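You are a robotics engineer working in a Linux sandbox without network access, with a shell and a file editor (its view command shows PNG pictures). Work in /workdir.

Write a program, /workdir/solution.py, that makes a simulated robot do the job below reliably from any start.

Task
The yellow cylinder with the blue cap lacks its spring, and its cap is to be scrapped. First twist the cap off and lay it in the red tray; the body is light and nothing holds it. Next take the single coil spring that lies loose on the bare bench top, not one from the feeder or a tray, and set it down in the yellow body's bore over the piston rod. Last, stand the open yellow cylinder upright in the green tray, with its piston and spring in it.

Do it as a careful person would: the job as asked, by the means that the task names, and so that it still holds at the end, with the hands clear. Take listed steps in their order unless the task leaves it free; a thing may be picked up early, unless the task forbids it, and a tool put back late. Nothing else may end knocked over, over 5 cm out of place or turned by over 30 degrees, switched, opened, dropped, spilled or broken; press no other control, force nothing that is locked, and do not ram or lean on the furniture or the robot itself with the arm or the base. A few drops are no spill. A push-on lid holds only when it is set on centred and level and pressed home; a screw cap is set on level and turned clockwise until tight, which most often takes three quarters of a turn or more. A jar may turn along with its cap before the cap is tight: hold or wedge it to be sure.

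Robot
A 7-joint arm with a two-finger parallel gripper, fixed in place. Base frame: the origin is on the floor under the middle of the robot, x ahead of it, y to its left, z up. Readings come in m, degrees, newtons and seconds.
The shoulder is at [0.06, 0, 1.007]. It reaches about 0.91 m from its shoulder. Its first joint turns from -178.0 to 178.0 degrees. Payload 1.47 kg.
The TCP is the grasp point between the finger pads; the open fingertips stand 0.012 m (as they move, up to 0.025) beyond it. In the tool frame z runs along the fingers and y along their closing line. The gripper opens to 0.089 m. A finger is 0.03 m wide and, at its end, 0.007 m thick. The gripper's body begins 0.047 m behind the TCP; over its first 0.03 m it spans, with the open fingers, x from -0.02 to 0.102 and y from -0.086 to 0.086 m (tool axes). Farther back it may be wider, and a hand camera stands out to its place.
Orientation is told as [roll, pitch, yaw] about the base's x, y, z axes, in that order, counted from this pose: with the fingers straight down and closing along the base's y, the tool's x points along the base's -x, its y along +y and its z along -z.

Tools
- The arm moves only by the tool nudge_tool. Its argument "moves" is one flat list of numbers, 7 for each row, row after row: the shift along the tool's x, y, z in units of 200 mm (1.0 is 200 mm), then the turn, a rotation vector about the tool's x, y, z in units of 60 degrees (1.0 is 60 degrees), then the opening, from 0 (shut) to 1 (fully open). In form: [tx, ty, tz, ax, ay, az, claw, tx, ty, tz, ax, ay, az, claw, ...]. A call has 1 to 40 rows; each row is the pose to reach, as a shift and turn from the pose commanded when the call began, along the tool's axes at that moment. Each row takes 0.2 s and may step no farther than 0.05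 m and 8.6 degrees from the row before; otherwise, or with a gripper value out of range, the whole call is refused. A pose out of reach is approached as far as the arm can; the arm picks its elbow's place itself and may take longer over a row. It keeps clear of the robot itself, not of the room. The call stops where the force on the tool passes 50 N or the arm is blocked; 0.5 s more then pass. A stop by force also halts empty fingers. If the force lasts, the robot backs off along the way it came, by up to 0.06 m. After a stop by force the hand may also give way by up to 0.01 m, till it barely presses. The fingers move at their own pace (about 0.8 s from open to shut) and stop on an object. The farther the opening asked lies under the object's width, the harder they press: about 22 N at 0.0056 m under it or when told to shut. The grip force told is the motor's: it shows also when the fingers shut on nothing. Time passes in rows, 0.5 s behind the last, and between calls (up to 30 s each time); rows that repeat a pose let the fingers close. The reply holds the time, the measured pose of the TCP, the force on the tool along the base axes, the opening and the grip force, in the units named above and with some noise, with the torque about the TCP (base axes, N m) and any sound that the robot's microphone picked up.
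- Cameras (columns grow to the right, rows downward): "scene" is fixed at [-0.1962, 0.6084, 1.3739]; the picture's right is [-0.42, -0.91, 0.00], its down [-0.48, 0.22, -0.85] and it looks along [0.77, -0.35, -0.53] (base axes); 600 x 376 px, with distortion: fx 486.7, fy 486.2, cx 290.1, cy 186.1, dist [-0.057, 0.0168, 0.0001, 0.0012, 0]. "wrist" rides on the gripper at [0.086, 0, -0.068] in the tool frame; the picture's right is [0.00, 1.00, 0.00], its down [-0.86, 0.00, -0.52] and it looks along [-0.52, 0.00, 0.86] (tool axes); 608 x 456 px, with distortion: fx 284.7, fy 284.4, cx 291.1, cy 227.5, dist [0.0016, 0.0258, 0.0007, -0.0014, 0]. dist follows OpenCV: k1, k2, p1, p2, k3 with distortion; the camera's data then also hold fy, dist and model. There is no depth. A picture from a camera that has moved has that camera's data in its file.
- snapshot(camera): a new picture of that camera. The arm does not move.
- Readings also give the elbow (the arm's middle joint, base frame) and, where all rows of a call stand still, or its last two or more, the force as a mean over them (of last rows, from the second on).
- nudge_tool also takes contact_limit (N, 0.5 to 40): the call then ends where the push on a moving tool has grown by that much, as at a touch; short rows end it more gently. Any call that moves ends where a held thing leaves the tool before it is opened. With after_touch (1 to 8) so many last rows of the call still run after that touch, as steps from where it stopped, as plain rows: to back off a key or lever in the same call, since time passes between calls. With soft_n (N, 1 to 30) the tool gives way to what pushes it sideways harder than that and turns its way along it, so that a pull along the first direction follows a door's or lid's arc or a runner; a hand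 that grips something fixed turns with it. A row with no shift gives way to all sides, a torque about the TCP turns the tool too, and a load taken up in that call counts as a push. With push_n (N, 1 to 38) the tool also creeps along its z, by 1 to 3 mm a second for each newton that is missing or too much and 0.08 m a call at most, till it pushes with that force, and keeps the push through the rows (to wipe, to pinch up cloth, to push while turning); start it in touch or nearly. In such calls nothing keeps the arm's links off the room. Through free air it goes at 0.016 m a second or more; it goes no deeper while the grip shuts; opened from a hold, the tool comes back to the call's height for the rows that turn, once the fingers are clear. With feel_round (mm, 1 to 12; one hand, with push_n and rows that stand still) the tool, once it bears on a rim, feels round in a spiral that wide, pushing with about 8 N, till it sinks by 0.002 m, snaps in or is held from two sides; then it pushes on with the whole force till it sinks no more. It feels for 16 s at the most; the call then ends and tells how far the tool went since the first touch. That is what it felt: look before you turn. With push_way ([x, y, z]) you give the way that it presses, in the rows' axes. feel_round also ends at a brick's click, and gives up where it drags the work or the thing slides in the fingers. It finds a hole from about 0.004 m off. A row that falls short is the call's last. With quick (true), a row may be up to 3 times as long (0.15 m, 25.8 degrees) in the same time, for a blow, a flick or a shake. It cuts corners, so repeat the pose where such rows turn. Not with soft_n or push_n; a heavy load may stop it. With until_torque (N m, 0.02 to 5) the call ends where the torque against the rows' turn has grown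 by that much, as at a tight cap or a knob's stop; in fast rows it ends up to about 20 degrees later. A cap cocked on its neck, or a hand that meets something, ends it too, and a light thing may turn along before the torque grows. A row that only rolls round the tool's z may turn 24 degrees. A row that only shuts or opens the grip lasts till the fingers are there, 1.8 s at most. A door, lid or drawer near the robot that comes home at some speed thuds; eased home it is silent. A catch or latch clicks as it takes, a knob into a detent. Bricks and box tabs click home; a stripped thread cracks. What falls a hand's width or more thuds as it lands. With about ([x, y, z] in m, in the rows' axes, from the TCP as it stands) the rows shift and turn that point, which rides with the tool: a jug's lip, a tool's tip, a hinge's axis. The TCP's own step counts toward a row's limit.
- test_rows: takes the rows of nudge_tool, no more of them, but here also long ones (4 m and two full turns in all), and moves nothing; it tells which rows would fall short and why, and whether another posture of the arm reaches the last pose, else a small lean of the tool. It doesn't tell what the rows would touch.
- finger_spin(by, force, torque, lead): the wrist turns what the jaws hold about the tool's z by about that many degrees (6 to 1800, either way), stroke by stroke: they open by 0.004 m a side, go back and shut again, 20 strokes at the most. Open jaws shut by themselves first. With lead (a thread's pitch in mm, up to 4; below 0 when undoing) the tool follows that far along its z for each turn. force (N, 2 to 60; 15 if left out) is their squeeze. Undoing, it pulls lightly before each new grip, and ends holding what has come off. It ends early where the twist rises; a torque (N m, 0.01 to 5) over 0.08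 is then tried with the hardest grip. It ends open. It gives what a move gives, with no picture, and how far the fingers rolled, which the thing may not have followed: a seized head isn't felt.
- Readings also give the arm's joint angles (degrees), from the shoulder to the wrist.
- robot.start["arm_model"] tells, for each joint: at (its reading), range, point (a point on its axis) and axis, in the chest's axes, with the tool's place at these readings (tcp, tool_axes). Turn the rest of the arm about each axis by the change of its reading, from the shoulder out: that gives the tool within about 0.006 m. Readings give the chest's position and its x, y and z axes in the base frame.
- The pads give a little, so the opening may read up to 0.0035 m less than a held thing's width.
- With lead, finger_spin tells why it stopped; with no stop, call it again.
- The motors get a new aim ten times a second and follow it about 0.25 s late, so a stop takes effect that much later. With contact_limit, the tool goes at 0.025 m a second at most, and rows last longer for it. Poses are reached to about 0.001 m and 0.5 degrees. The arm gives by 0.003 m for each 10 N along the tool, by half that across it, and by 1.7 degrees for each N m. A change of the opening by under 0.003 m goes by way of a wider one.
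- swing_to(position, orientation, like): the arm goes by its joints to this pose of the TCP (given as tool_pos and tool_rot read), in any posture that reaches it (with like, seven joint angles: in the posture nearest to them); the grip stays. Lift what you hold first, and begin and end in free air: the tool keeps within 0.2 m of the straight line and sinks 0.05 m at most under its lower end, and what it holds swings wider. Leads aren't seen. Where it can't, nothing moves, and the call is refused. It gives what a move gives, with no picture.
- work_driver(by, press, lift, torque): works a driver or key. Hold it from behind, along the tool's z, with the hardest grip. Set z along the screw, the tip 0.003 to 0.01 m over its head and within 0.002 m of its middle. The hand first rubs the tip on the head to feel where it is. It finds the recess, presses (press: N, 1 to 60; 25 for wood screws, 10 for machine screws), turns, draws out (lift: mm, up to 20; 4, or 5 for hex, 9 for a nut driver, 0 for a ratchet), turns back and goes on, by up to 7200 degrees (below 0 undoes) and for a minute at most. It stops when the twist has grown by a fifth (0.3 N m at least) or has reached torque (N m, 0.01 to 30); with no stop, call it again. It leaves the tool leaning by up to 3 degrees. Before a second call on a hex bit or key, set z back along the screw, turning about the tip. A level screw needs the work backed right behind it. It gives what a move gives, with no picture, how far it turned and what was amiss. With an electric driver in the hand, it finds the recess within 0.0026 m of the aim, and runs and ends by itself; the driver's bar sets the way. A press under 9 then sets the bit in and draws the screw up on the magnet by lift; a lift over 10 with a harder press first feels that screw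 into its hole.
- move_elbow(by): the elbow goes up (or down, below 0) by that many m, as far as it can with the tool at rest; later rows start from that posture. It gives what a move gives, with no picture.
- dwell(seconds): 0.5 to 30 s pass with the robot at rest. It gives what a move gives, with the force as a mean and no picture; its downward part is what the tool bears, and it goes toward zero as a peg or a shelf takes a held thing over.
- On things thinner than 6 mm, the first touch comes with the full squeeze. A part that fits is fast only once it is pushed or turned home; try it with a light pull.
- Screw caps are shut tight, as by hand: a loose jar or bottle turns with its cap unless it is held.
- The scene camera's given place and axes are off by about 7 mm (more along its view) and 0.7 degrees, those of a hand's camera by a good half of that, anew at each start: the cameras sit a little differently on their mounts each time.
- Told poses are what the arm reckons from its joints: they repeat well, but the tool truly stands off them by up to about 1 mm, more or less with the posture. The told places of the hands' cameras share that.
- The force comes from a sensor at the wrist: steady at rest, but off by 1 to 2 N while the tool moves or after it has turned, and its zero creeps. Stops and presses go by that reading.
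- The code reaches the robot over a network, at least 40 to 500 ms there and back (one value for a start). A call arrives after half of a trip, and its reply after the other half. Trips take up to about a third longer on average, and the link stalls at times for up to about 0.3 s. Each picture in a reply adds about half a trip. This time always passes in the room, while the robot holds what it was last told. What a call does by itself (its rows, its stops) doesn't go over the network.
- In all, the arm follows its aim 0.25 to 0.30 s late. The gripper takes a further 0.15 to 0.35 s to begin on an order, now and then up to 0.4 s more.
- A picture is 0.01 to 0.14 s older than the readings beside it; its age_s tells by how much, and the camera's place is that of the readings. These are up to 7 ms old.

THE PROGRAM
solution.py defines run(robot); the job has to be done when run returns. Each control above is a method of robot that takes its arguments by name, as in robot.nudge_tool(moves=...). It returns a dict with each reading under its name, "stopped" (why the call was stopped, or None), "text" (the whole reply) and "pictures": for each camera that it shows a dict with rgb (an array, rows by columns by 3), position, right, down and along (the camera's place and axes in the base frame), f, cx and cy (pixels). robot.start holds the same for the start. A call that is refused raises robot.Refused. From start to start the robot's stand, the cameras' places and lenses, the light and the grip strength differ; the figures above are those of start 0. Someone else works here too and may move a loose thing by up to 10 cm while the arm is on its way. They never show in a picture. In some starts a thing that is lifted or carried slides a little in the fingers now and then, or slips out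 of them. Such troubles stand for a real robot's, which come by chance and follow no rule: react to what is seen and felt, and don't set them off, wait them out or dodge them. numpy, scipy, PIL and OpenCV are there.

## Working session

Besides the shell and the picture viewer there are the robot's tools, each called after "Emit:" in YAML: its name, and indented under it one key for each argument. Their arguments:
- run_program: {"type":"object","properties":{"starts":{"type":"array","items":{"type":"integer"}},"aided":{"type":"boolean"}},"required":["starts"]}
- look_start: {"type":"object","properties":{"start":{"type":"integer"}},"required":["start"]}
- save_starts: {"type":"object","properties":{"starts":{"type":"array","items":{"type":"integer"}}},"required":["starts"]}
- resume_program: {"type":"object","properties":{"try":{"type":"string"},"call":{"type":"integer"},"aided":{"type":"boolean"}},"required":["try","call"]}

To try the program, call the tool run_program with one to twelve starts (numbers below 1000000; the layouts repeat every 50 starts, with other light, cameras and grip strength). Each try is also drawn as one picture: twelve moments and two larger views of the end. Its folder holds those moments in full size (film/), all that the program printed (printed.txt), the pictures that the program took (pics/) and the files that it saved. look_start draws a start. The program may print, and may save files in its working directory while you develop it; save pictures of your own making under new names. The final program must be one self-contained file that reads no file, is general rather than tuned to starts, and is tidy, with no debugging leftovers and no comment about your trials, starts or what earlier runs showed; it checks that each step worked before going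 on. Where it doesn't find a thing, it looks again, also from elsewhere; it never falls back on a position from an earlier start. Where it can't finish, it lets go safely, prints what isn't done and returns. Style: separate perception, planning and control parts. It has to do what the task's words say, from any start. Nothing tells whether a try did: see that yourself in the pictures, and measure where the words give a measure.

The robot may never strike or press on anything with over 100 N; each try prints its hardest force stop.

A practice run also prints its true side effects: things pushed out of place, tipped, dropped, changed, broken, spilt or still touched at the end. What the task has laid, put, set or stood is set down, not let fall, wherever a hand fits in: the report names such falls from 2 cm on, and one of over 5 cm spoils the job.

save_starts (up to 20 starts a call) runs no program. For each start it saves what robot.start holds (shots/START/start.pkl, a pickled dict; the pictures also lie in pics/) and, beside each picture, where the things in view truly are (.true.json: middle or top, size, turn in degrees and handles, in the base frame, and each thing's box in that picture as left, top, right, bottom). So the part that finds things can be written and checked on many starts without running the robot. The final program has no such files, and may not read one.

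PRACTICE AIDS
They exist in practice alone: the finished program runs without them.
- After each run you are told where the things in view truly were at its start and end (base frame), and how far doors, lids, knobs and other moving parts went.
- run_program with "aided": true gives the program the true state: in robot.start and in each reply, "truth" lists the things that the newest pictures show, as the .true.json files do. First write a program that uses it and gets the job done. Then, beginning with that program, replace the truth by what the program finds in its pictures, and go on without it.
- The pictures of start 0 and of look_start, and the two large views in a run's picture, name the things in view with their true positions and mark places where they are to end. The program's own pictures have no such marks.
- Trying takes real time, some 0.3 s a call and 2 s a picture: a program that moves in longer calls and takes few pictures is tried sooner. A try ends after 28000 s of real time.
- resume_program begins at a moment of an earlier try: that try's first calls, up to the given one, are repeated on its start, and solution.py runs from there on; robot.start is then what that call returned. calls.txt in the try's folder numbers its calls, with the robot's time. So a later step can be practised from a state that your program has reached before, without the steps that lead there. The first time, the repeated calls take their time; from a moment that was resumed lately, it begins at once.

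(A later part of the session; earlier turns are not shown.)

```bash
cd /workdir && ls && wc -l main.py dev.py && sed -n 1,420p main.py
```

```text
cands.pkl
dev.py
ds.py
ed.py
exp1.py
exp2.py
exp3.py
exp4.py
exp5.py
exp6.py
lg.sh
lib0.py
log.txt
lv.sh
main.py
mk.sh
mont.py
mounts.pkl
pics
runs
shots
sm.py
solution.py
src
start0
summ.py
summ2.py
t1.py
t10.py
t11.py
t12.py
t13.py
t14.py
t15.py
t16.py
t17.py
t18.py
t19.py
t2.py
t3.py
t4.py
t5.py
t6.py
t7.py
t8.py
t9.py
v
 1094 main.py
   90 dev.py
 1184 total
"""Rework a cylinder: scrap its cap, fit the loose spring, stand it in the green tray.

Perception turns pictures into poses. Control moves the arm and the gripper. Planning looks,
does the next step that is still open, and checks it. Lengths are in metres and points in the
base frame unless said otherwise.
"""
from collections import namedtuple
from functools import cached_property

import cv2
import numpy as np
from scipy import ndimage, optimize
from scipy.spatial.transform import Rotation

# The parts. Heights count from the part's foot.
BODY_R, BODY_H = 0.020, 0.025
RIM_R = 0.0185                       # middle of the body's outer wall
BORE_WALL_R, BORE_H = 0.0105, 0.0217  # middle and top of the wall round the bore
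CAP_R, CAP_H = 0.0197, 0.010
CAP_RIM = 0.004                      # the part of the cap that stands above the body
SPRING_R, SPRING_H = 0.00865, 0.017
WIRE_R = 0.00815
ROD_H = 0.026
SEATED_TOP = 0.0234                  # top coil of a spring that sits in the bore
TRAY_H, TRAY_FLOOR = 0.025, 0.003

# The hand.
FULL_OPENING = 0.089
FINGERTIP = 0.025                    # how far nearly shut fingertips stand beyond the TCP
CAMERA_BACK = 0.068                  # how far the wrist camera stands behind the TCP

UP = np.array([0.0, 0.0, 1.0])
NOTHING = np.zeros(3)
ANGLES = np.linspace(0, 2 * np.pi, 48, endpoint=False)
CIRCLE = np.stack([np.cos(ANGLES), np.sin(ANGLES), 0 * ANGLES], axis=1)


class Setback(Exception):
    """A step went wrong in a way that a new look and another attempt may mend."""


class Unfinished(Exception):
    """The job cannot be finished."""


def turn(vector):
    return Rotation.from_rotvec(vector).as_matrix()


def at_height(point, z):
    return np.array([point[0], point[1], z])


def apart(a, b):
    """Distance between two points as seen from above."""
    return float(np.hypot(a[0] - b[0], a[1] - b[1]))


# ---------------------------------------------------------------------------------------------
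# Perception
# ---------------------------------------------------------------------------------------------

COLOUR_LEVELS = {"blue": 0.40, "yellow": 0.25, "red": 0.28, "green": 0.16}
HIDDEN_BY = {"blue": (), "yellow": ("blue",), "red": ("blue", "yellow"), "green": ("blue", "yellow")}

SPRING_MATCH = 0.35                  # from close by, other fine detail matches the wire less well

Fit = namedtuple("Fit", "pose edges seen agree")
Thing = namedtuple("Thing", "place detail", defaults=[None])
Spring = namedtuple("Spring", "place axis match")


class Camera:
    """Pinhole geometry of one picture; mount is a shift and a turn that correct its given pose."""

    def __init__(self, picture, mount):
        self.picture = picture
        self.focal = np.array([picture["f"], picture.get("fy", picture["f"])])
        self.middle = np.array([picture["cx"], picture["cy"]])
        axes = np.array([picture["right"], picture["down"], picture["along"]], float).T
        self.place = np.array(picture["position"], float) + axes @ mount[:3]
        self.axes = axes @ turn(mount[3:])

    def pixels(self, points):
        local = (points - self.place) @ self.axes
        return local[..., :2] / np.maximum(local[..., 2:], 1e-3) * self.focal + self.middle

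    def rays(self, pixels):
        flat = (np.asarray(pixels, float) - self.middle) / self.focal
        return np.concatenate([flat, np.ones_like(flat[..., :1])], axis=-1) @ self.axes.T

    def on_level(self, pixels, z):
        rays = self.rays(pixels)
        return self.place + rays * (z - self.place[2]) / np.minimum(rays[..., 2:], -1e-3)


class View(Camera):
    """An undistorted, white-balanced picture with the maps that the finders work on."""

    def __init__(self, picture, mount):
        super().__init__(picture, mount)
        rgb = np.asarray(picture["rgb"], np.float32)
        rows, columns = rgb.shape[:2]
        lens = np.diag([*self.focal, 1.0])
        lens[:2, 2] = self.middle
        distortion = np.array(picture.get("dist", np.zeros(5)), float)
        x, y = cv2.initUndistortRectifyMap(lens, distortion, None, lens, (columns, rows), cv2.CV_32FC1)
        rgb = np.maximum(cv2.remap(rgb, x, y, cv2.INTER_CUBIC, borderMode=cv2.BORDER_REPLICATE), 0)
        self.inside = ndimage.binary_erosion((x > 0) & (x < columns - 1) & (y > 0) & (y < rows - 1), iterations=2)

        top = rgb.max(2)
        pale = (top - rgb.min(2) < 0.4 * top) & (top < 250)
        pale &= top >= np.median(top[pale])
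        self.rgb = rgb / np.median(rgb[pale], axis=0)
        self.grey = self.rgb.mean(2)

        r, g, b = cv2.split(cv2.GaussianBlur(self.rgb, (0, 0), 0.7))
        top = np.maximum(np.maximum(r, g), b)
        self.chroma = {"blue": b - (r + g) / 2, "yellow": (r + g) / 2 - b,
                       "red": r - (g + b) / 2, "green": g - (r + b) / 2}
        excess = {"blue": b - np.maximum(r, g), "yellow": np.minimum(r, g) - b - np.abs(r - g) / 2,
                  "red": r - np.maximum(g, b) - np.abs(g - b) / 2, "green": g - np.maximum(r, b)}
        self.masks = {name: excess[name] > level * (top + 0.05) for name, level in COLOUR_LEVELS.items()}
        self.coloured = self.any_of(COLOUR_LEVELS)
        self.dark = ndimage.binary_opening((top < 0.42) & ~self.coloured, iterations=2)

    def any_of(self, colours):
        return np.any([np.zeros_like(self.inside)] + [self.masks[name] for name in colours], axis=0)

    def at(self, image, points):
        """Values of a map where these points appear."""
        return sample(image, self.pixels(points))

    @cached_property
    def levels(self):
        """Logarithmic brightness, split into its coarse part and its fine detail."""
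        level = np.clip(90 * np.log(self.grey / 0.15 + 1), 0, 255)
        coarse = cv2.medianBlur(level.astype(np.uint8), 9)
        return coarse / 90, (level - coarse) / 90

    @cached_property
    def bends(self):
        """Second derivatives (xx, xy, yy) of the fine detail: wires show in them, plain edges hardly."""
        return [ndimage.gaussian_filter(self.levels[1], 0.8, order=order) for order in ((0, 2), (1, 1), (2, 0))]

    @cached_property
    def plain(self):
        """Pixels well clear of coloured things, of the fingers and of the picture's border."""
        return ~ndimage.binary_dilation(self.coloured | self.dark | ~self.inside, iterations=3)

    @cached_property
    def texture(self):
        """Amount of fine detail, as a multiple of the camera's grain on a smooth surface."""
        xx, xy, yy = self.bends
        amount = cv2.GaussianBlur(np.sqrt(np.hypot(xx - yy, 2 * xy)), (0, 0), 2)
        return amount / max(np.percentile(amount[self.plain], 40), 0.04)

    @cached_property
    def bare(self):
        """Pixels that look like bare bench top."""
        return self.plain & (self.texture < 1.5) & (self.grey > 0.55)

    @cached_property
    def bench_top(self):
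        """Pixels within the bench's edges: the hull of the large, bright areas that have no step in them."""
        labels, count = ndimage.label(self.plain & (ndimage.gaussian_gradient_magnitude(self.levels[0], 1.5) < 0.012))
        size = np.bincount(labels.ravel(), minlength=count + 1)
        bright = np.bincount(labels[self.grey > 0.92], minlength=count + 1)
        rows, columns = np.nonzero(((bright > 0.2 * size) & (size > 1500))[labels] & (labels > 0))
        mask = np.zeros(labels.shape, np.uint8)
        if len(rows):
            cv2.fillConvexPoly(mask, cv2.convexHull(np.int32(np.stack([columns, rows], axis=1))), 1)
        return mask > 0


def sample(image, pixels):
    image = image.astype(np.float32, copy=False)
    return ndimage.map_coordinates(image, [pixels[..., 1], pixels[..., 0]], order=1, mode="nearest")


def blobs(view, colour, least):
    """Contours of the patches of a colour that cover at least so many pixels."""
    mask = cv2.morphologyEx(view.masks[colour].astype(np.uint8), cv2.MORPH_CLOSE, np.ones((3, 3), np.uint8))
    contours = cv2.findContours(mask, cv2.RETR_EXTERNAL, cv2.CHAIN_APPROX_NONE)[0]
    return [contour[:, 0].astype(np.float32) for contour in contours if cv2.contourArea(contour) >= least]


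def nearest(things, guess, reach):
    things = [thing for thing in things if apart(thing.place, guess) < reach]
    return min(things, key=lambda thing: apart(thing.place, guess), default=None)


def best_on_grid(score, span, step, rounds):
    """The shift in a plane that scores best, from a grid that is made finer round by round."""
    shift, count = np.zeros(2), round(span / step)
    for _ in range(rounds):
        line = np.arange(-count, count + 1) * step
        shifts = shift + np.stack(np.meshgrid(line, line), axis=-1).reshape(-1, 2)
        scores = score(shifts)
        shift, count, step = shifts[np.argmax(scores)], 2, step / 2
    return shift, scores.max()


# Outlines: convex shapes are given as points, and fitted to the borders of a colour.

def drum(top, height, radius=BODY_R):
    rim = top + radius * CIRCLE
    return np.vstack([rim, rim - height * UP])


def tray_corners(pose, bench):
    x, y, yaw, length, width = pose
    signs = np.array([[1, 1, 0], [-1, 1, 0], [-1, -1, 0], [1, -1, 0]])
    foot = (signs * [length / 2, width / 2, 0]) @ turn(yaw * UP).T + [x, y, bench]
    return np.vstack([foot, foot + TRAY_H * UP])


def outline(camera, points):
    """Corners, outward normals and side lengths of the shape's outline in the picture."""
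    pixels = camera.pixels(points)
    corners = pixels[cv2.convexHull(pixels.astype(np.float32), returnPoints=False)[:, 0]]
    sides = np.roll(corners, -1, axis=0) - corners
    lengths = np.linalg.norm(sides, axis=1) + 1e-9
    return corners, np.stack([sides[:, 1], -sides[:, 0]], axis=1) / lengths[:, None], lengths


def off_outline(camera, points, pixels):
    """How far these pixels lie outside the shape's outline."""
    corners, normals, _ = outline(camera, points)
    return (pixels @ normals.T - (corners * normals).sum(1)).max(1)


def region(view, points, margin=0):
    mask = np.zeros(view.grey.shape, np.uint8)
    corners = np.clip(outline(view, points)[0], -5000, 5000)
    cv2.fillConvexPoly(mask, np.round(corners * 16).astype(np.int32), 1, shift=4)
    return ndimage.binary_dilation(mask, iterations=margin) if margin else mask > 0


def find_edges(view, colour, points, reach, count=90):
    """Look across the outline at count places for the colour's border, up to reach pixels off.

    Gives the border pixels found, and at how many of the places nothing hid the outline.
    """
    corners, normals, lengths = outline(view, points)
    ends = np.cumsum(lengths)
    along = (np.arange(count) + 0.5) * ends[-1] / count
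    side = np.searchsorted(ends, along)
    normals = normals[side]
    spots = corners[side] + (along - ends[side] + lengths[side])[:, None] * normals[:, ::-1] * [-1, 1]
    steps = np.arange(-reach - 0.5, reach + 0.6, 0.5)

    def across(image, offset):
        return sample(image, spots[:, None] + (steps[:, None] + offset) * normals[:, None])

    fall = across(view.chroma[colour], -1) - across(view.chroma[colour], 1)
    border = (across(view.masks[colour], -2.5) > 0.5) & (across(view.masks[colour], 2.5) < 0.5)
    rows, best = np.arange(count), 1 + np.argmax((fall * border)[:, 1:-1], axis=1)
    before, peak, after = fall[rows, best - 1], fall[rows, best], fall[rows, best + 1]
    between = np.clip((before - after) / (2 * np.minimum(before + after - 2 * peak, -1e-6)), -1, 1)
    edges = spots + (steps[best] + 0.5 * between)[:, None] * normals

    hidden = view.dark | ~view.inside | view.any_of(HIDDEN_BY[colour])
    clear = sample(hidden, spots + 3 * normals) < 0.1
    found = clear & (sample(hidden, edges + 3 * normals) < 0.1) & border[rows, best] & (peak > 0.04)
    return edges[found], int(clear.sum()), count


def fit_outline(view, colour, shape, pose, unit=0.001, reaches=(12, 5, 2.5)):
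    """Adjust pose till shape(pose) matches a patch of the colour; None where there is none."""
    pose = np.array(pose, float)
    for reach in reaches:
        edges, clear, count = find_edges(view, colour, shape(pose), reach)
        if len(edges) < 12:
            return None

        def misses(change):
            return np.append(off_outline(view, shape(pose + change * unit), edges), 0.02 * change)

        pose = pose + unit * optimize.least_squares(
            misses, np.zeros(len(pose)), loss="cauchy", f_scale=reach / 5, max_nfev=25, ftol=1e-4).x
    close = np.abs(off_outline(view, shape(pose), edges)) < 1.5
    return Fit(pose, edges[close], seen=clear / count, agree=close.sum() / clear)


# The cap. Its place is the middle of its top.

def caps_in(view, level=None):
    """Blue discs of the cap's size. Without the level of their top, the size gives the range."""
    for blob in blobs(view, "blue", 40):
        middle, radius = cv2.minEnclosingCircle(blob)
        if level is None:
            top = view.place + view.rays(middle) * view.focal[0] * CAP_R / (radius + 0.5)
            fit = fit_outline(view, "blue", lambda p: drum(p, CAP_RIM, CAP_R), top, reaches=(8, 4, 2))
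        else:
            top = view.on_level(middle, level)
            fit = fit_outline(view, "blue", lambda p: drum(at_height(p, level), CAP_RIM, CAP_R), top[:2])
        if fit and fit.seen > 0.5 and fit.agree > 0.45:
            yield Thing(fit.pose if level is None else at_height(fit.pose, level), fit)


def find_capped_cylinder(view):
    """The cap that has a yellow body under it and no coloured clutter round it."""
    best, best_score = None, 0.3
    for cap in caps_in(view):
        whole = drum(cap.place, CAP_RIM + BODY_H)
        side = region(view, whole) & ~region(view, drum(cap.place, CAP_RIM), 1) & ~view.dark
        around = region(view, whole, 6) & ~region(view, whole, 3)
        if cap.detail.agree > 0.7 and side.sum() >= 25:
            score = view.masks["yellow"][side].mean() - view.coloured[around].mean()
            if score > best_score:
                best, best_score = cap, score
    return best


def fit_mount(sightings, top, level_known):
    """Solve for the wrist camera's mount and the cap's top from views of the cap at rest.

    Sightings are pairs of a picture and the cap's border pixels in it. Also gives the misfit of
    the worst view, in pixels.
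    """
    spread = np.array([0.004] * 3 + [0.007] * 3 + [1, 1, 1e-5 if level_known else 1, 0.0003])

    def misses(x):
        shape = drum(top + x[6:9], CAP_RIM, CAP_R + x[9])
        return [off_outline(Camera(picture, x[:6]), shape, edges) for picture, edges in sightings]

    x = 1e-3 * optimize.least_squares(
        lambda y: np.concatenate(misses(1e-3 * y) + [3e-3 * y / spread]), np.zeros(10), ftol=1e-6).x
    return x[:6], top + x[6:9], max(np.sqrt(np.mean(miss ** 2)) for miss in misses(x))


# The trays. Their place is the middle of their foot.

def trays_in(view, colour, bench):
    for blob in blobs(view, colour, 600):
        ground = view.on_level(cv2.convexHull(blob)[:, 0], bench + 0.7 * TRAY_H)[:, :2]
        (x, y), size, angle = cv2.minAreaRect(ground.astype(np.float32))
        if min(size) < 0.04 or max(size) > 0.25:
            continue
        fit = fit_outline(view, colour, lambda p: tray_corners(p, bench), [x, y, np.radians(angle), *size],
                          unit=np.array([0.001, 0.001, 0.01, 0.001, 0.001]))
        if fit and fit.agree > 0.6:
            within = region(view, tray_corners(fit.pose, bench)) & view.inside & ~view.dark
            if view.any_of((colour,) + HIDDEN_BY[colour])[within].mean() > 0.9:
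                yield Thing(at_height(fit.pose, bench), fit.pose)


def tray_holds(tray, place):
    """Whether a part at this place lies inside the tray's walls."""
    yaw, length, width = tray.detail[2:]
    x, y, _ = np.abs((place - tray.place) @ turn(yaw * UP))
    return x < length / 2 - 0.8 * BODY_R and y < width / 2 - 0.8 * BODY_R


# The open body. Its place is the middle of its foot.

def fit_body(view, foot, span):
    """Match the two bright rings on top of the upright, open body within span of foot."""
    def score(shifts):
        feet = foot + np.pad(shifts, ((0, 0), (0, 1)))[:, None]
        total = 0
        for radius, height in ((RIM_R, BODY_H), (BORE_WALL_R, BORE_H)):
            inner, crest, outer = (np.maximum(0, view.at(view.chroma["yellow"], feet + height * UP + r * CIRCLE))
                                   for r in (radius - 0.0022, radius, radius + 0.0022))
            total += (crest - np.maximum(inner, outer)).mean(1) / (np.percentile(crest, 80, axis=1) + 0.25)
        return total / 2

    shift, match = best_on_grid(score, span, 0.001, rounds=4)
    return Thing(foot + [*shift, 0], match) if match > 0.12 else None


def bodies_in(view, bench):
    for blob in blobs(view, "yellow", 200):
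        middle = view.on_level(cv2.minEnclosingCircle(blob)[0], bench + 0.7 * BODY_H)
        in_tray = view.at(view.any_of(("red", "green")), middle + 1.6 * BODY_R * CIRCLE).mean() > 0.5
        body = fit_body(view, at_height(middle, bench + TRAY_FLOOR * in_tray), 0.012)
        if body:
            yield body


def body_sag(view, foot):
    """How far below foot the yellow reaches on the side that faces the camera; None without yellow."""
    facing = CIRCLE[np.argsort(CIRCLE @ (foot - view.place))[:7]]
    drops = np.arange(-0.02, 0.03, 0.0005)
    side = foot + BODY_R * facing - drops[:, None, None] * UP
    yellow = view.at(view.masks["yellow"], side).mean(1) > 0.5
    return drops[yellow].max() if yellow.any() else None


def body_stands_at(view, foot):
    sag = body_sag(view, foot)
    return sag is not None and abs(sag) < 0.006


def spring_is_seated(view, foot):
    """Whether pale wire runs all round the inside of the bore, and none lies over its wall."""
    pale = view.rgb.min(2)
    wall = foot + BORE_H * UP + BORE_WALL_R * CIRCLE
    light = np.median(view.at(view.rgb.max(2), wall))
    coil = view.at(pale, foot + SEATED_TOP * UP + WIRE_R * CIRCLE).reshape(8, -1).mean(1)
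    return np.sort(coil)[1] > 0.2 * light


# The spring. Its place is its middle.

def helix(phase):
    """The spring's wire, about its middle: five turns, of which the first and last lie flat."""
    turns = np.linspace(0, 5, 141)
    angle = 2 * np.pi * turns + phase
    z = np.interp(turns, [0, 0.75, 4.25, 5], [-0.0081, -0.0078, 0.0078, 0.0081])
    return np.stack([WIRE_R * np.cos(angle), WIRE_R * np.sin(angle), z], axis=-1)


def wire_match(view, wires):
    """How well thin lines in the picture, dark or bright, follow each wire."""
    pixels = view.pixels(wires)
    way = np.gradient(pixels, axis=-2)
    dx, dy = np.moveaxis(way / (np.linalg.norm(way, axis=-1, keepdims=True) + 1e-9), -1, 0)
    xx, xy, yy = (sample(bend, pixels) for bend in view.bends)
```

```bash
cd /workdir && cat dev.py && cat mk.sh && cat sm.py && cat lv.sh
```

```text
# ---- dev logging ----
import functools as _ft, time as _time, traceback as _tb
_LOG=open('log.txt','w')
def _log(*a): _LOG.write(' '.join(str(x) for x in a)+'\n'); _LOG.flush()
np.set_printoptions(precision=4,suppress=True,linewidth=250)
_N=[0]
def _short(r):
    if isinstance(r,Thing): return f"Thing({r.place},{(round(r.detail.seen,2),round(float(r.detail.agree),2)) if isinstance(r.detail,Fit) else np.round(r.detail,3) if r.detail is not None else None})"
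    if isinstance(r,Spring): return f"Thing({r.place},{r.match:.3f}) ax{np.round(r.axis,2)}"
    if isinstance(r,tuple): return '('+','.join(_short(x) for x in r)+')'
    if isinstance(r,View): return 'view'
    if isinstance(r,np.ndarray) and r.shape==(3,3): return 'R%s'%np.round(Rotation.from_matrix(r@FINGERS_DOWN).as_euler('xyz',degrees=True))
    return str(r)
def _wrap(owner,name,show=lambda a:''):
    f=getattr(owner,name) if owner else globals()[name]
    @_ft.wraps(f)
    def g(*a,**k):
        try: r=f(*a,**k)
        except Exception as e: _log('   !!',name,repr(e)[:150]); raise
        _log('   >',name,show(a),_short(r)); return r
    if owner: setattr(owner,name,g)
    else: globals()[name]=g
for _n in ('fit_mount','body_sag','body_stands_at','spring_is_seated','find_capped_cylinder'): _wrap(None,_n)
_wrap(None,'spring_is_at')
_wrap(Job,'spot',lambda a:a[1])
for _n in ('approach','stand_spring_up','spring_foot','ease_spring_in','cap_is_scrapped','spring_is_fitted','body_is_delivered','scrap_cap','fit_spring','deliver_body','touch_cap','survey'): _wrap(Job,_n)
INJECT=[]
import random as _rnd, os as _os
_rnd.seed(_os.urandom(8)); _JOB=[]; _INJ=[_rnd.choice(INJECT)] if INJECT else []
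_ji=Job.__init__
def _jinit(s,r): _ji(s,r); _JOB.append(s)
Job.__init__=_jinit
def _put_near(job,r):
    """dev: set the spring down next to the tray, the body or the bench's edge"""
    h=job.hand; home=job.carried[1]; body=job.places['body']; u=np.array([1,-1,0])/2**.5; v=np.array([1,1,0])/2**.5
    tray=body+0.2*u; T=[t for t in r.start['truth'] if t['name']=='good tray']
    if T: tray=np.array(T[0].get('centre',T[0].get('top')))
    kind=_rnd.choice(GAPKINDS); gap=_rnd.uniform(0.007,0.014)
    if kind=='trayu': p=tray-u*(0.06+SPRING_R+gap)+v*_rnd.uniform(-.05,.04); n=u
    if kind=='trayv': p=tray-v*(0.055+SPRING_R+gap)+u*_rnd.uniform(-.06,-.02); n=v
    if kind=='body':
        a=np.radians(_rnd.uniform(-170,20)); n=np.array([np.cos(a),np.sin(a),0]); p=body+n*(BODY_R+SPRING_R+gap)
    if kind=='edge': p=body+u*_rnd.uniform(0.03,0.13)-v*(EDGE-SPRING_R-gap); n=v
    _log('   INJECT gap',kind,round(gap,4),p)
    yaw=(np.degrees(np.arctan2(n[1],n[0]))-h.bearing(p)+10)%180-190; ax=job.tool_for(p,yaw)
    h.go(at_height(h.place,h.place[2]),job.tool_for(h.place,-90)); h.go(at_height(p,h.place[2]),ax,within=0.001); h.feel_down(job.bench+0.03); job.let_go(); h.rise_to(job.bench+0.1)
    h.go(h.place,job.tool_for(h.place,-90)); job.places['spring']=at_height(home,job.bench)
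    raise Setback('dev: spring put near '+kind)
GAPKINDS=['trayu','trayv','body']; EDGE=0.12
def _inject(r,k):
    job=_JOB[0]; rows=np.array(k['moves']).reshape(-1,7)
    if _INJ==['gap'] and job.carried and job.carried[0]=='spring' and np.hypot(*rows[-1,:2])*0.2>0.03:
        _INJ.pop(); _put_near(job,r); return
    if _INJ==['perch'] and job.carried and job.carried[0]=='spring' and 'contact_limit' in k and job.hand.axes[2,2]>-0.995:
        _INJ.pop(); claw=rows[-1,6]; o=(job.hand.width+0.006)/0.089; d=[_rnd.uniform(-.003,.003)/.2,_rnd.uniform(-.003,.003)/.2]; _log('   INJECT perch',np.array(d)*200)
        r.nudge_tool(moves=[*d,-_rnd.uniform(0,0.02),0,0,0,claw]); r.nudge_tool(moves=[0,0,0,0,0,0,o]*4)
        k.pop('contact_limit'); k['moves']=[0,0,-0.1,0,0,0,o]*3+[0,0,-0.1,0,0,0,claw]*4
        return
    if not (_INJ and job.carried and job.carried[0]==_INJ[0].rstrip('!') and np.hypot(*rows[-1,:2])*0.2>0.03): return
    kind=_INJ.pop(); claw=rows[-1,6]; j=_rnd.randrange(len(rows)); _log('   INJECT',kind,j,len(rows))
    tilt=_rnd.uniform(13,17)*_rnd.choice((-1,1))*('!' in kind)
    rows=rows[:j+1]; r.nudge_tool(moves=rows.ravel().tolist())
    if tilt: r.nudge_tool(moves=[0,0,0,0,tilt/120,0,claw,0,0,0,0,tilt/60,0,claw])
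    o=(job.hand.width+0.006)/0.089
    r.nudge_tool(moves=[0,0,0,0,0,0,o]*4)
    k['moves']=[0,0,-0.03,0,-tilt/120,0,o,0,0,-0.03,0,-tilt/60,0,o]+[0,0,-0.03,0,-tilt/60,0,claw]*4
class _Robot:
    def __init__(s,r): s.r=r; s.start=r.start; s.Refused=r.Refused
    def __getattr__(s,n):
        def g(**k):
            if n=='nudge_tool': _inject(s.r,k)
            r=getattr(s.r,n)(**k); _N[0]+=1
            if n=='snapshot':
                tr=''
                if 'truth' in r:
                    for nm in ('finished narrow-bore cylinder','cylinder cap','coil spring'):
                        t=[x for x in r['truth'] if x['name']==nm]
                        if t: t=min(t,key=lambda t:np.linalg.norm(t['centre'][:2])); tr+=f" {nm.split()[-1]}{t['centre']}t{t.get('tilt')}"
                _log(_N[0],'snap',k['camera'],tr)
            else: _log(_N[0],n[:5],'t',r['t'],r['tool_pos'],r['tool_rot'],'F',r['force'],'w',r['width'],'g',r['grip_force'],'J',[round(r['joint angles'][i]) for i in (0,2,6)],{a:b for a,b in k.items() if a!='moves'} or '',(r['stopped'] or '')[:70],r.get('sound',''))
            return r
        return g
_run=run
def run(robot):
    t=_time.process_time()
    try: _run(_Robot(robot))
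    except Exception: _log(_tb.format_exc()); raise
    _log('cpu',_time.process_time()-t)
#!/bin/sh
# mk.sh "['spring']" : dev solution with forced drops
cd /workdir; cat main.py dev.py | sed "s/^INJECT=\[\]/INJECT=${1:-[]}/" > solution.py; grep ^INJECT solution.py
import sys,glob,re,os
pre=sys.argv[1] if len(sys.argv)>1 else sorted(glob.glob('runs/*'))[-1].split('/')[1][:3]
for d in sorted(glob.glob(f'runs/{pre}_*'),key=lambda d:int(d.split('start')[1])):
    L=open(d+'/log.txt').read().split('\n'); n=0; ev=[]
    for l in L:
        m=re.match(r'(\d+) ',l)
        if m: n=int(m[1])
        if '!!' in l or 'Traceback' in l: ev.append(f'{n}:'+l.strip()[3:90])
        if re.search(r'spot (cap|body|spring) None',l): ev.append(f'{n}:'+l.strip()[2:])
        if 'ease_spring_in  False' in l: ev.append(f'{n}:ease False')
        m=re.search(r'body_sag  (0\.00[3-9]|0\.0[1-9])',l)
        if m: ev.append(f'{n}:sag {m[1]}')
        m=re.search(r'freest_tool  R\[.* (-\d\d+)\.\]',l)
        if m and int(m[1])<-20: ev.append(f'{n}:yaw {m[1]}')
    P=open(d+'/printed.txt').read().strip().split('\n')
    print(d[5:],n,'|',P[-1][:40],'|',' ; '.join(ev)[:700])
# lv.sh run from to
awk -v a=$2 -v b=$3 '/^[0-9]+ /{n=$1} n>=a && n<=b' runs/$1/log.txt | sed -E 's/ F \[[^]]*\]//; s/nudge t [0-9.]+ //; s/ J \[[^]]*\]//; s/snap wrist //; s/cylinder/B/; s/, /,/g; s/stopped in row [0-9]+: the force.*/TOUCH/; s/([0-9]\.[0-9]{4})[0-9]+/\1/g' | cut -c1-140
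```

```bash
cd /workdir && sed -n 420,780p main.py
```

```text
    xx, xy, yy = (sample(bend, pixels) for bend in view.bends)
    along = xx * dx * dx + 2 * xy * dx * dy + yy * dy * dy
    return (np.sqrt(np.abs(xx + yy - along)) - np.sqrt(np.abs(along))).mean(-1)


def fit_spring(view, middle, span, axis=UP):
    """Match the wire of a spring with an upright or level axis, shifted on the level by up to span.

    The match is given as a share of the contrast there, which keeps it apart from the blur.
    """
    axes = turn(np.cross(UP, axis) * np.pi / 2)
    fits = []
    for phase in ANGLES[::4]:
        wire = middle + helix(phase) @ axes.T
        fits.append(best_on_grid(
            lambda shifts: wire_match(view, wire + np.pad(shifts, ((0, 0), (0, 1)))[:, None]),
            span, 0.0006, rounds=3))
    shift, match = max(fits, key=lambda fit: fit[1])
    middle = middle + [*shift, 0]
    contrast = np.sqrt(np.abs(view.at(view.bends[0] + view.bends[2], middle + helix(0) @ axes.T))).mean()
    return Spring(middle, axis, match / max(contrast, 0.15))


def spring_is_at(view, spring):
    again = fit_spring(view, spring.place, 0.005, spring.axis)
    return again.match > SPRING_MATCH and apart(again.place, spring.place) < 0.004


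def wiry_spots(view, bench):
    """Patches of fine detail that have the spring's size and bare bench round them.

    The detail tells how many times more of it there is in the patch than anywhere next to it.
    """
    level = bench + SPRING_H / 2
    radius = view.focal[0] * SPRING_R / (view.place[2] - level)
    patchy = cv2.GaussianBlur(np.minimum(view.texture, 3) * view.plain, (0, 0), 0.6 * radius)
    peaks = (patchy == ndimage.maximum_filter(patchy, int(2 * radius) + 1)) & (patchy > 1.4) & view.bench_top
    harmless = view.bare | ndimage.binary_dilation(view.coloured, iterations=4)
    for middle in view.on_level(np.argwhere(peaks)[:, ::-1], level):
        within = middle + np.vstack([r * SPRING_R * CIRCLE for r in (0.6, 0.9)])
        around = middle + np.vstack([r * SPRING_R * CIRCLE for r in (2.2, 2.7, 3.2)])
        if (view.at(view.plain & ~view.bare, within).mean() > 0.6
                and view.at(view.bare, around).mean() > 0.3 and view.at(harmless, around).mean() > 0.5):
            texture = view.texture * view.plain
            yield Thing(middle, view.at(texture, within).mean() / np.percentile(view.at(texture, around), 95))


def find_spring(view, bench, guess, reach):
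    """The likeliest spring, standing or lying, on the bare bench top within reach of guess."""
    spots = [spot for spot in wiry_spots(view, bench) if apart(spot.place, guess) < reach]
    best, best_score = None, -np.inf
    for spot in sorted(spots, key=lambda spot: apart(spot.place, guess))[:6]:
        spring = fit_spring(view, spot.place, 0.005)
        if spring.match < SPRING_MATCH and spot.detail > 1.5:
            lying = max((fit_spring(view, spot.place, 0.003, axis) for axis in CIRCLE[:24]), key=lambda fit: fit.match)
            if lying.match > spring.match + 0.1:
                spring = lying
        likeness = spring.match + 0.1 * min(spot.detail, 2.5)
        score = likeness - 0.5 * apart(spring.place, guess)
        if likeness > 0.44 and score > best_score:
            best, best_score = spring, score
    return best


def clutter(view, points, own_shape):
    """Share of these points on the bench that are taken by anything but the given shape."""
    return 1 - view.at(view.bare | region(view, own_shape, 7), points).mean()


# ---------------------------------------------------------------------------------------------
# Control
# ---------------------------------------------------------------------------------------------

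FINGERS_DOWN = np.diag([-1.0, 1.0, -1.0])


def upright_tool(yaw):
    """Tool axes with the fingers straight down, turned by yaw degrees."""
    return turn(np.radians(yaw) * UP) @ FINGERS_DOWN


class Hand:
    """The arm with its gripper and cameras. Every move starts from the measured pose."""

    def __init__(self, robot):
        self.robot = robot
        self.reading = robot.start
        self.opening = min(self.width, FULL_OPENING)
        self.load = None                 # width of what is held
        self.mount = np.zeros(6)
        self.shoulder = np.array(robot.start["chest position"]) + robot.start["arm_model"]["point"][0]

    @property
    def place(self):
        return np.array(self.reading["tool_pos"])

    @property
    def axes(self):
        return Rotation.from_euler("xyz", self.reading["tool_rot"], degrees=True).as_matrix() @ FINGERS_DOWN

    @property
    def width(self):
        return self.reading["width"]

    def bearing(self, point):
        """Direction from the shoulder to the point, in degrees."""
        x, y, _ = point - self.shoulder
        return float(np.degrees(np.arctan2(y, x)))

    def picture(self, camera="wrist"):
        picture = self.robot.snapshot(camera=camera)["pictures"][camera]
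        return View(picture, self.mount if camera == "wrist" else np.zeros(6))

    def nudge(self, shift=NOTHING, spin=NOTHING, step=0.04, swing=8.0, hold=0, **options):
        """One call: a shift and a turn (rotation vector, degrees) along the base axes.

        Tells whether the call was stopped; raises Setback where the load has been lost.
        """
        shift, spin = self.axes.T @ shift, self.axes.T @ spin
        count = max(1, int(np.ceil(max(np.linalg.norm(shift) / step, np.linalg.norm(spin) / swing))))
        count = min(count, 40 - hold)
        shares = [row / count for row in range(1, count + 1)] + [1.0] * hold
        claw = self.opening / FULL_OPENING
        moves = [float(value) for share in shares for value in (*shift * share / 0.2, *spin * share / 60, claw)]
        self.reading = self.robot.nudge_tool(moves=moves, **options)
        stopped = self.reading["stopped"] or ""
        left = "left the tool" in stopped
        if self.load is not None and (left or self.width < self.load - 0.004):
            self.load = None
            raise Setback("the part slipped out of the fingers")
        return bool(stopped) and not left

    def go(self, place, axes, within=0.003, step=0.04, swing=8.0):
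        """Move through free air, and correct till the measured pose is close; tells whether it is."""
        for _ in range(6):
            shift = place - self.place
            spin = Rotation.from_matrix(axes @ self.axes.T).as_rotvec(degrees=True)
            if np.linalg.norm(spin) < 1.0:
                if np.linalg.norm(shift) < within:
                    return True
                if np.linalg.norm(shift) < 0.003:    # the joints stick, so that full corrections overshoot
                    shift, spin = 0.7 * shift, NOTHING
            if self.nudge(shift, spin, step, swing):
                raise Setback("the arm was stopped on its way: " + self.reading["stopped"])
        return np.linalg.norm(place - self.place) < within + 0.001

    def rise_to(self, z, step=0.01):
        if self.place[2] < z - 0.002:
            self.go(at_height(self.place, z), self.axes, within=0.002, step=step)

    def feel_down(self, z, force=2.0, step=0.003):
        """Go straight down to z or till something is touched; tells whether something was."""
        return self.nudge((z - self.place[2]) * UP, step=step, contact_limit=force)

    def set_opening(self, opening):
        if opening != self.opening:
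            self.opening = opening
            self.nudge(hold=2)

    def grip(self, least, most):
        """Squeeze what is between the fingers, which has to be of a width between these."""
        self.set_opening(least - 0.007)
        self.nudge()
        if not least < self.width < most:
            raise Setback(f"the fingers closed to {1000 * self.width:.0f} mm, which is not the part's width")
        self.load = self.width

    def release(self):
        self.load = None
        self.set_opening(min(self.width + 0.011, FULL_OPENING))

    def press_and_turn(self, force, degrees):
        """Bear down on what the fingertips touch, and turn it anticlockwise."""
        self.nudge(hold=4, push_n=force)
        self.nudge(spin=degrees * UP, swing=6.0, push_n=force)

    def take_plain_posture(self):
        """Where the arm is twisted, swing it to elbow up with room for the wrist to turn."""
        bearing = self.bearing(self.place)
        plain = [bearing, -10.0, 0.0, 110.0, 0.0, 80.0, -135.0]
        if np.abs(np.subtract(self.reading["joint angles"], plain)).max() > 60:
            self.reading = self.robot.swing_to(
                position=self.place.tolist(), orientation=[0.0, 0.0, bearing - 45], like=plain)


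# ---------------------------------------------------------------------------------------------
# Planning
# ---------------------------------------------------------------------------------------------

# Heights of the wrist camera over the bench.
FAR, MIDDLE, NEAR = 0.29, 0.225, 0.15
# The tool's yaw is counted from the bearing of the work, so that the wrist stays within its range.
USUAL_YAW = -45
GRIP_YAWS = (-45, -30, -60, -15, -75, -90, -105, -120, -135, -150, -165, -180)
# Views of the cap that fix the camera's mount: yaw, height over the cap, tool's x and y offset.
MOUNT_VIEWS = ((-25, 0.21, -0.03, 0.0), (-100, 0.21, 0.03, -0.05), (-170, 0.21, -0.06, 0.05),
               (-170, 0.135, -0.02, 0.0), (-95, 0.135, -0.06, 0.03), (-25, 0.135, -0.02, 0.0))
# Places to look for a missing thing from: degrees round the shoulder, metres towards it, yaw.
SEARCH_VIEWS = ((0, 0.0, -45), (-13, 0.02, -45), (13, 0.02, -45), (0, 0.08, -130),
                (-26, 0.04, -90), (26, 0.04, -90))
TWIST, TWIST_FORCE = 130, 25         # degrees and newtons; the cap comes free after a quarter turn
CARRY = 0.040                        # a carried part's foot clears the bench by this much
SPRING_GRIP, BODY_GRIP = 0.0365, 0.028   # height of the TCP over the gripped part's foot
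CAP_WIDTHS, SPRING_WIDTHS, BODY_WIDTHS = (0.032, 0.043), (0.015, 0.020), (0.037, 0.043)
ATTEMPTS = 6


class Job:
    """Does the three steps in order, and looks whether each holds."""

    def __init__(self, robot):
        self.hand = Hand(robot)
        self.bench = None
        self.places = {}                 # where each thing was last seen
        self.cap_level = None            # height of the cap's top, while that is known
        self.sightings = []
        self.cap_loose = False
        self.snags = 0                   # how often in a row the fingers met something on their way down
        self.carried = None              # name of the held part, and the pose it was taken from
        self.steps = (("the cap is not in the red tray", self.cap_is_scrapped, self.scrap_cap),
                      ("the spring is not in the bore", self.spring_is_fitted, self.fit_spring),
                      ("the cylinder is not in the green tray", self.body_is_delivered, self.deliver_body))
        self.open_points = [point for point, _, _ in self.steps]

    def do(self):
        """Go through the steps till one whole pass finds nothing left to do."""
        self.persist(self.survey)
        for _ in range(4):
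            if not any([self.see_through(*step) for step in self.steps]):
                return

    def persist(self, action):
        for _ in range(ATTEMPTS):
            try:
                return action()
            except Setback as setback:
                print(f"Trying again: {setback}.")
                self.back_off()
        raise Unfinished("too many attempts failed")

    def see_through(self, point, holds, act):
        """Repeat a step till it is seen to hold; tells whether anything had to be done."""
        for attempt in range(ATTEMPTS + 1):
            if self.persist(holds):
                self.open_points = [other for other in self.open_points if other != point]
                return attempt > 0
            if point not in self.open_points:
                self.open_points.append(point)
            if attempt < ATTEMPTS:
                try:
                    act()
                except Setback as setback:
                    print(f"Trying again: {setback}.")
                    self.back_off()
        raise Unfinished("too many attempts failed")

    def back_off(self):
        """Put a held part back where it was taken, let go, and lift the hand clear."""
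        hand = self.hand
        if self.carried and hand.load is not None:
            _, place, axes = self.carried
            try:
                if apart(hand.place, place) > 0.003:
                    hand.rise_to(place[2] + CARRY)
                    hand.go(at_height(place, hand.place[2]), axes)
                hand.feel_down(self.bench + FINGERTIP)
            except Setback as setback:
                print(f"While putting it back: {setback}.")
        if self.carried:
            self.places[self.carried[0]] = at_height(hand.place, self.bench)
        self.carried = None
        if hand.reading["grip_force"] > 2:
            hand.release()
        hand.load = None
        if self.bench is not None:
            hand.rise_to(self.bench + NEAR - CAMERA_BACK)

    # Looking

    def tool_for(self, place, yaw=USUAL_YAW):
        return upright_tool(self.hand.bearing(place) + yaw)

    def look(self, place, height, axes=None, beyond=0.0):
        """A picture with the TCP over place, or that far beyond it, and the camera at this height."""
        hand, z = self.hand, self.bench + height - CAMERA_BACK
        axes = self.tool_for(place) if axes is None else axes
        hand.rise_to(min(z, self.bench + NEAR - CAMERA_BACK))
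        hand.go(at_height(place - beyond * axes[:, 0], z), axes, within=0.005)
        return hand.picture()

    def spot(self, name, view):
        """The named thing in this view, if it is near enough to where it was to be the same one."""
        guess = self.places[name]
        if name == "cap":
            caps = [cap for cap in caps_in(view, self.cap_level) if -0.02 < cap.place[2] - self.bench < 0.06]
            return nearest(caps, guess, 0.25)
        if name == "body":
            return nearest(bodies_in(view, self.bench), guess, 0.17)
        if name == "spring":
            return find_spring(view, self.bench, guess, 0.3)
        return nearest(trays_in(view, name.split()[0], self.bench), guess, 0.5)

    def search_views(self, guess):
        hand = self.hand
        for index, (degrees, inward, yaw) in enumerate(SEARCH_VIEWS):
            reach = at_height(guess - hand.shoulder, 0)
            place = hand.shoulder + turn(np.radians(degrees) * UP) @ reach * (1 - inward / np.linalg.norm(reach))
            yield self.look(place, FAR, self.tool_for(place, yaw))
            if index == 0:
                yield hand.picture("scene")

    def search(self, name):
        if self.carried:
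            raise Setback(f"the {name} is no longer in view")
        for view in self.search_views(self.places[name]):
            thing = self.spot(name, view)
            if thing:
                return thing
        raise Setback(f"the {name} was not found")

    def locate(self, name, height, axes=None, steady=0.003, beyond=0.0):
        """Follow a thing till a look from above finds it where it was last seen."""
        for _ in range(8):
            view = self.look(self.places[name], height, axes, beyond)
            thing = self.spot(name, view)
            settled = thing and apart(thing.place, self.places[name]) < steady
            self.places[name] = (thing or self.search(name)).place
            if settled:
                return thing, view
        raise Setback(f"the {name} is not seen at rest")

    def locate_from_overhead(self, name):
        """Like locate, but with the camera itself over the thing, where no neighbour hides it."""
        return self.locate(name, MIDDLE, steady=0.02, beyond=0.07)

    def freest_poses(self, view, place, own_shape, spots, offsets=(0.0,)):
        """Tool axes and offsets along the tool's x, ranked by how bare the bench is under the spots."""
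        def cost(pose):
            axes, offset = pose
            points = at_height(place, self.bench) + (spots + [offset, 0]) @ axes[:, :2].T
            return round(10 * clutter(view, points, own_shape))

        return sorted(((self.tool_for(place, yaw), offset) for offset in offsets for yaw in GRIP_YAWS), key=cost)

    def approach(self, name, radius, height, offsets=(0.0,)):
        """Hover close over a part with the fingers open and turned to where there is room.

        Gives the part, the tool's axes and the offset of the grip along the tool's x.
        """
        self.hand.set_opening(2 * radius + 0.012)
        fingers = np.array([(x, side * (radius + y)) for x in (-0.016, -0.008, 0, 0.008, 0.016)
                            for y in (0.005, 0.010, 0.015, 0.020) for side in (-1, 1)])
        for _ in range(4):
            rough, view = self.locate_from_overhead(name)
            shape = drum(at_height(rough.place, self.bench + height), height, radius)
            poses = self.freest_poses(view, rough.place, shape, fingers, offsets)
            axes, offset = poses[self.snags % len(poses)]
            thing, _ = self.locate(name, NEAR, axes)
            if apart(thing.place, rough.place) < 0.01:
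                return thing, axes, offset
        raise Setback(f"the {name} is not seen at rest")
```

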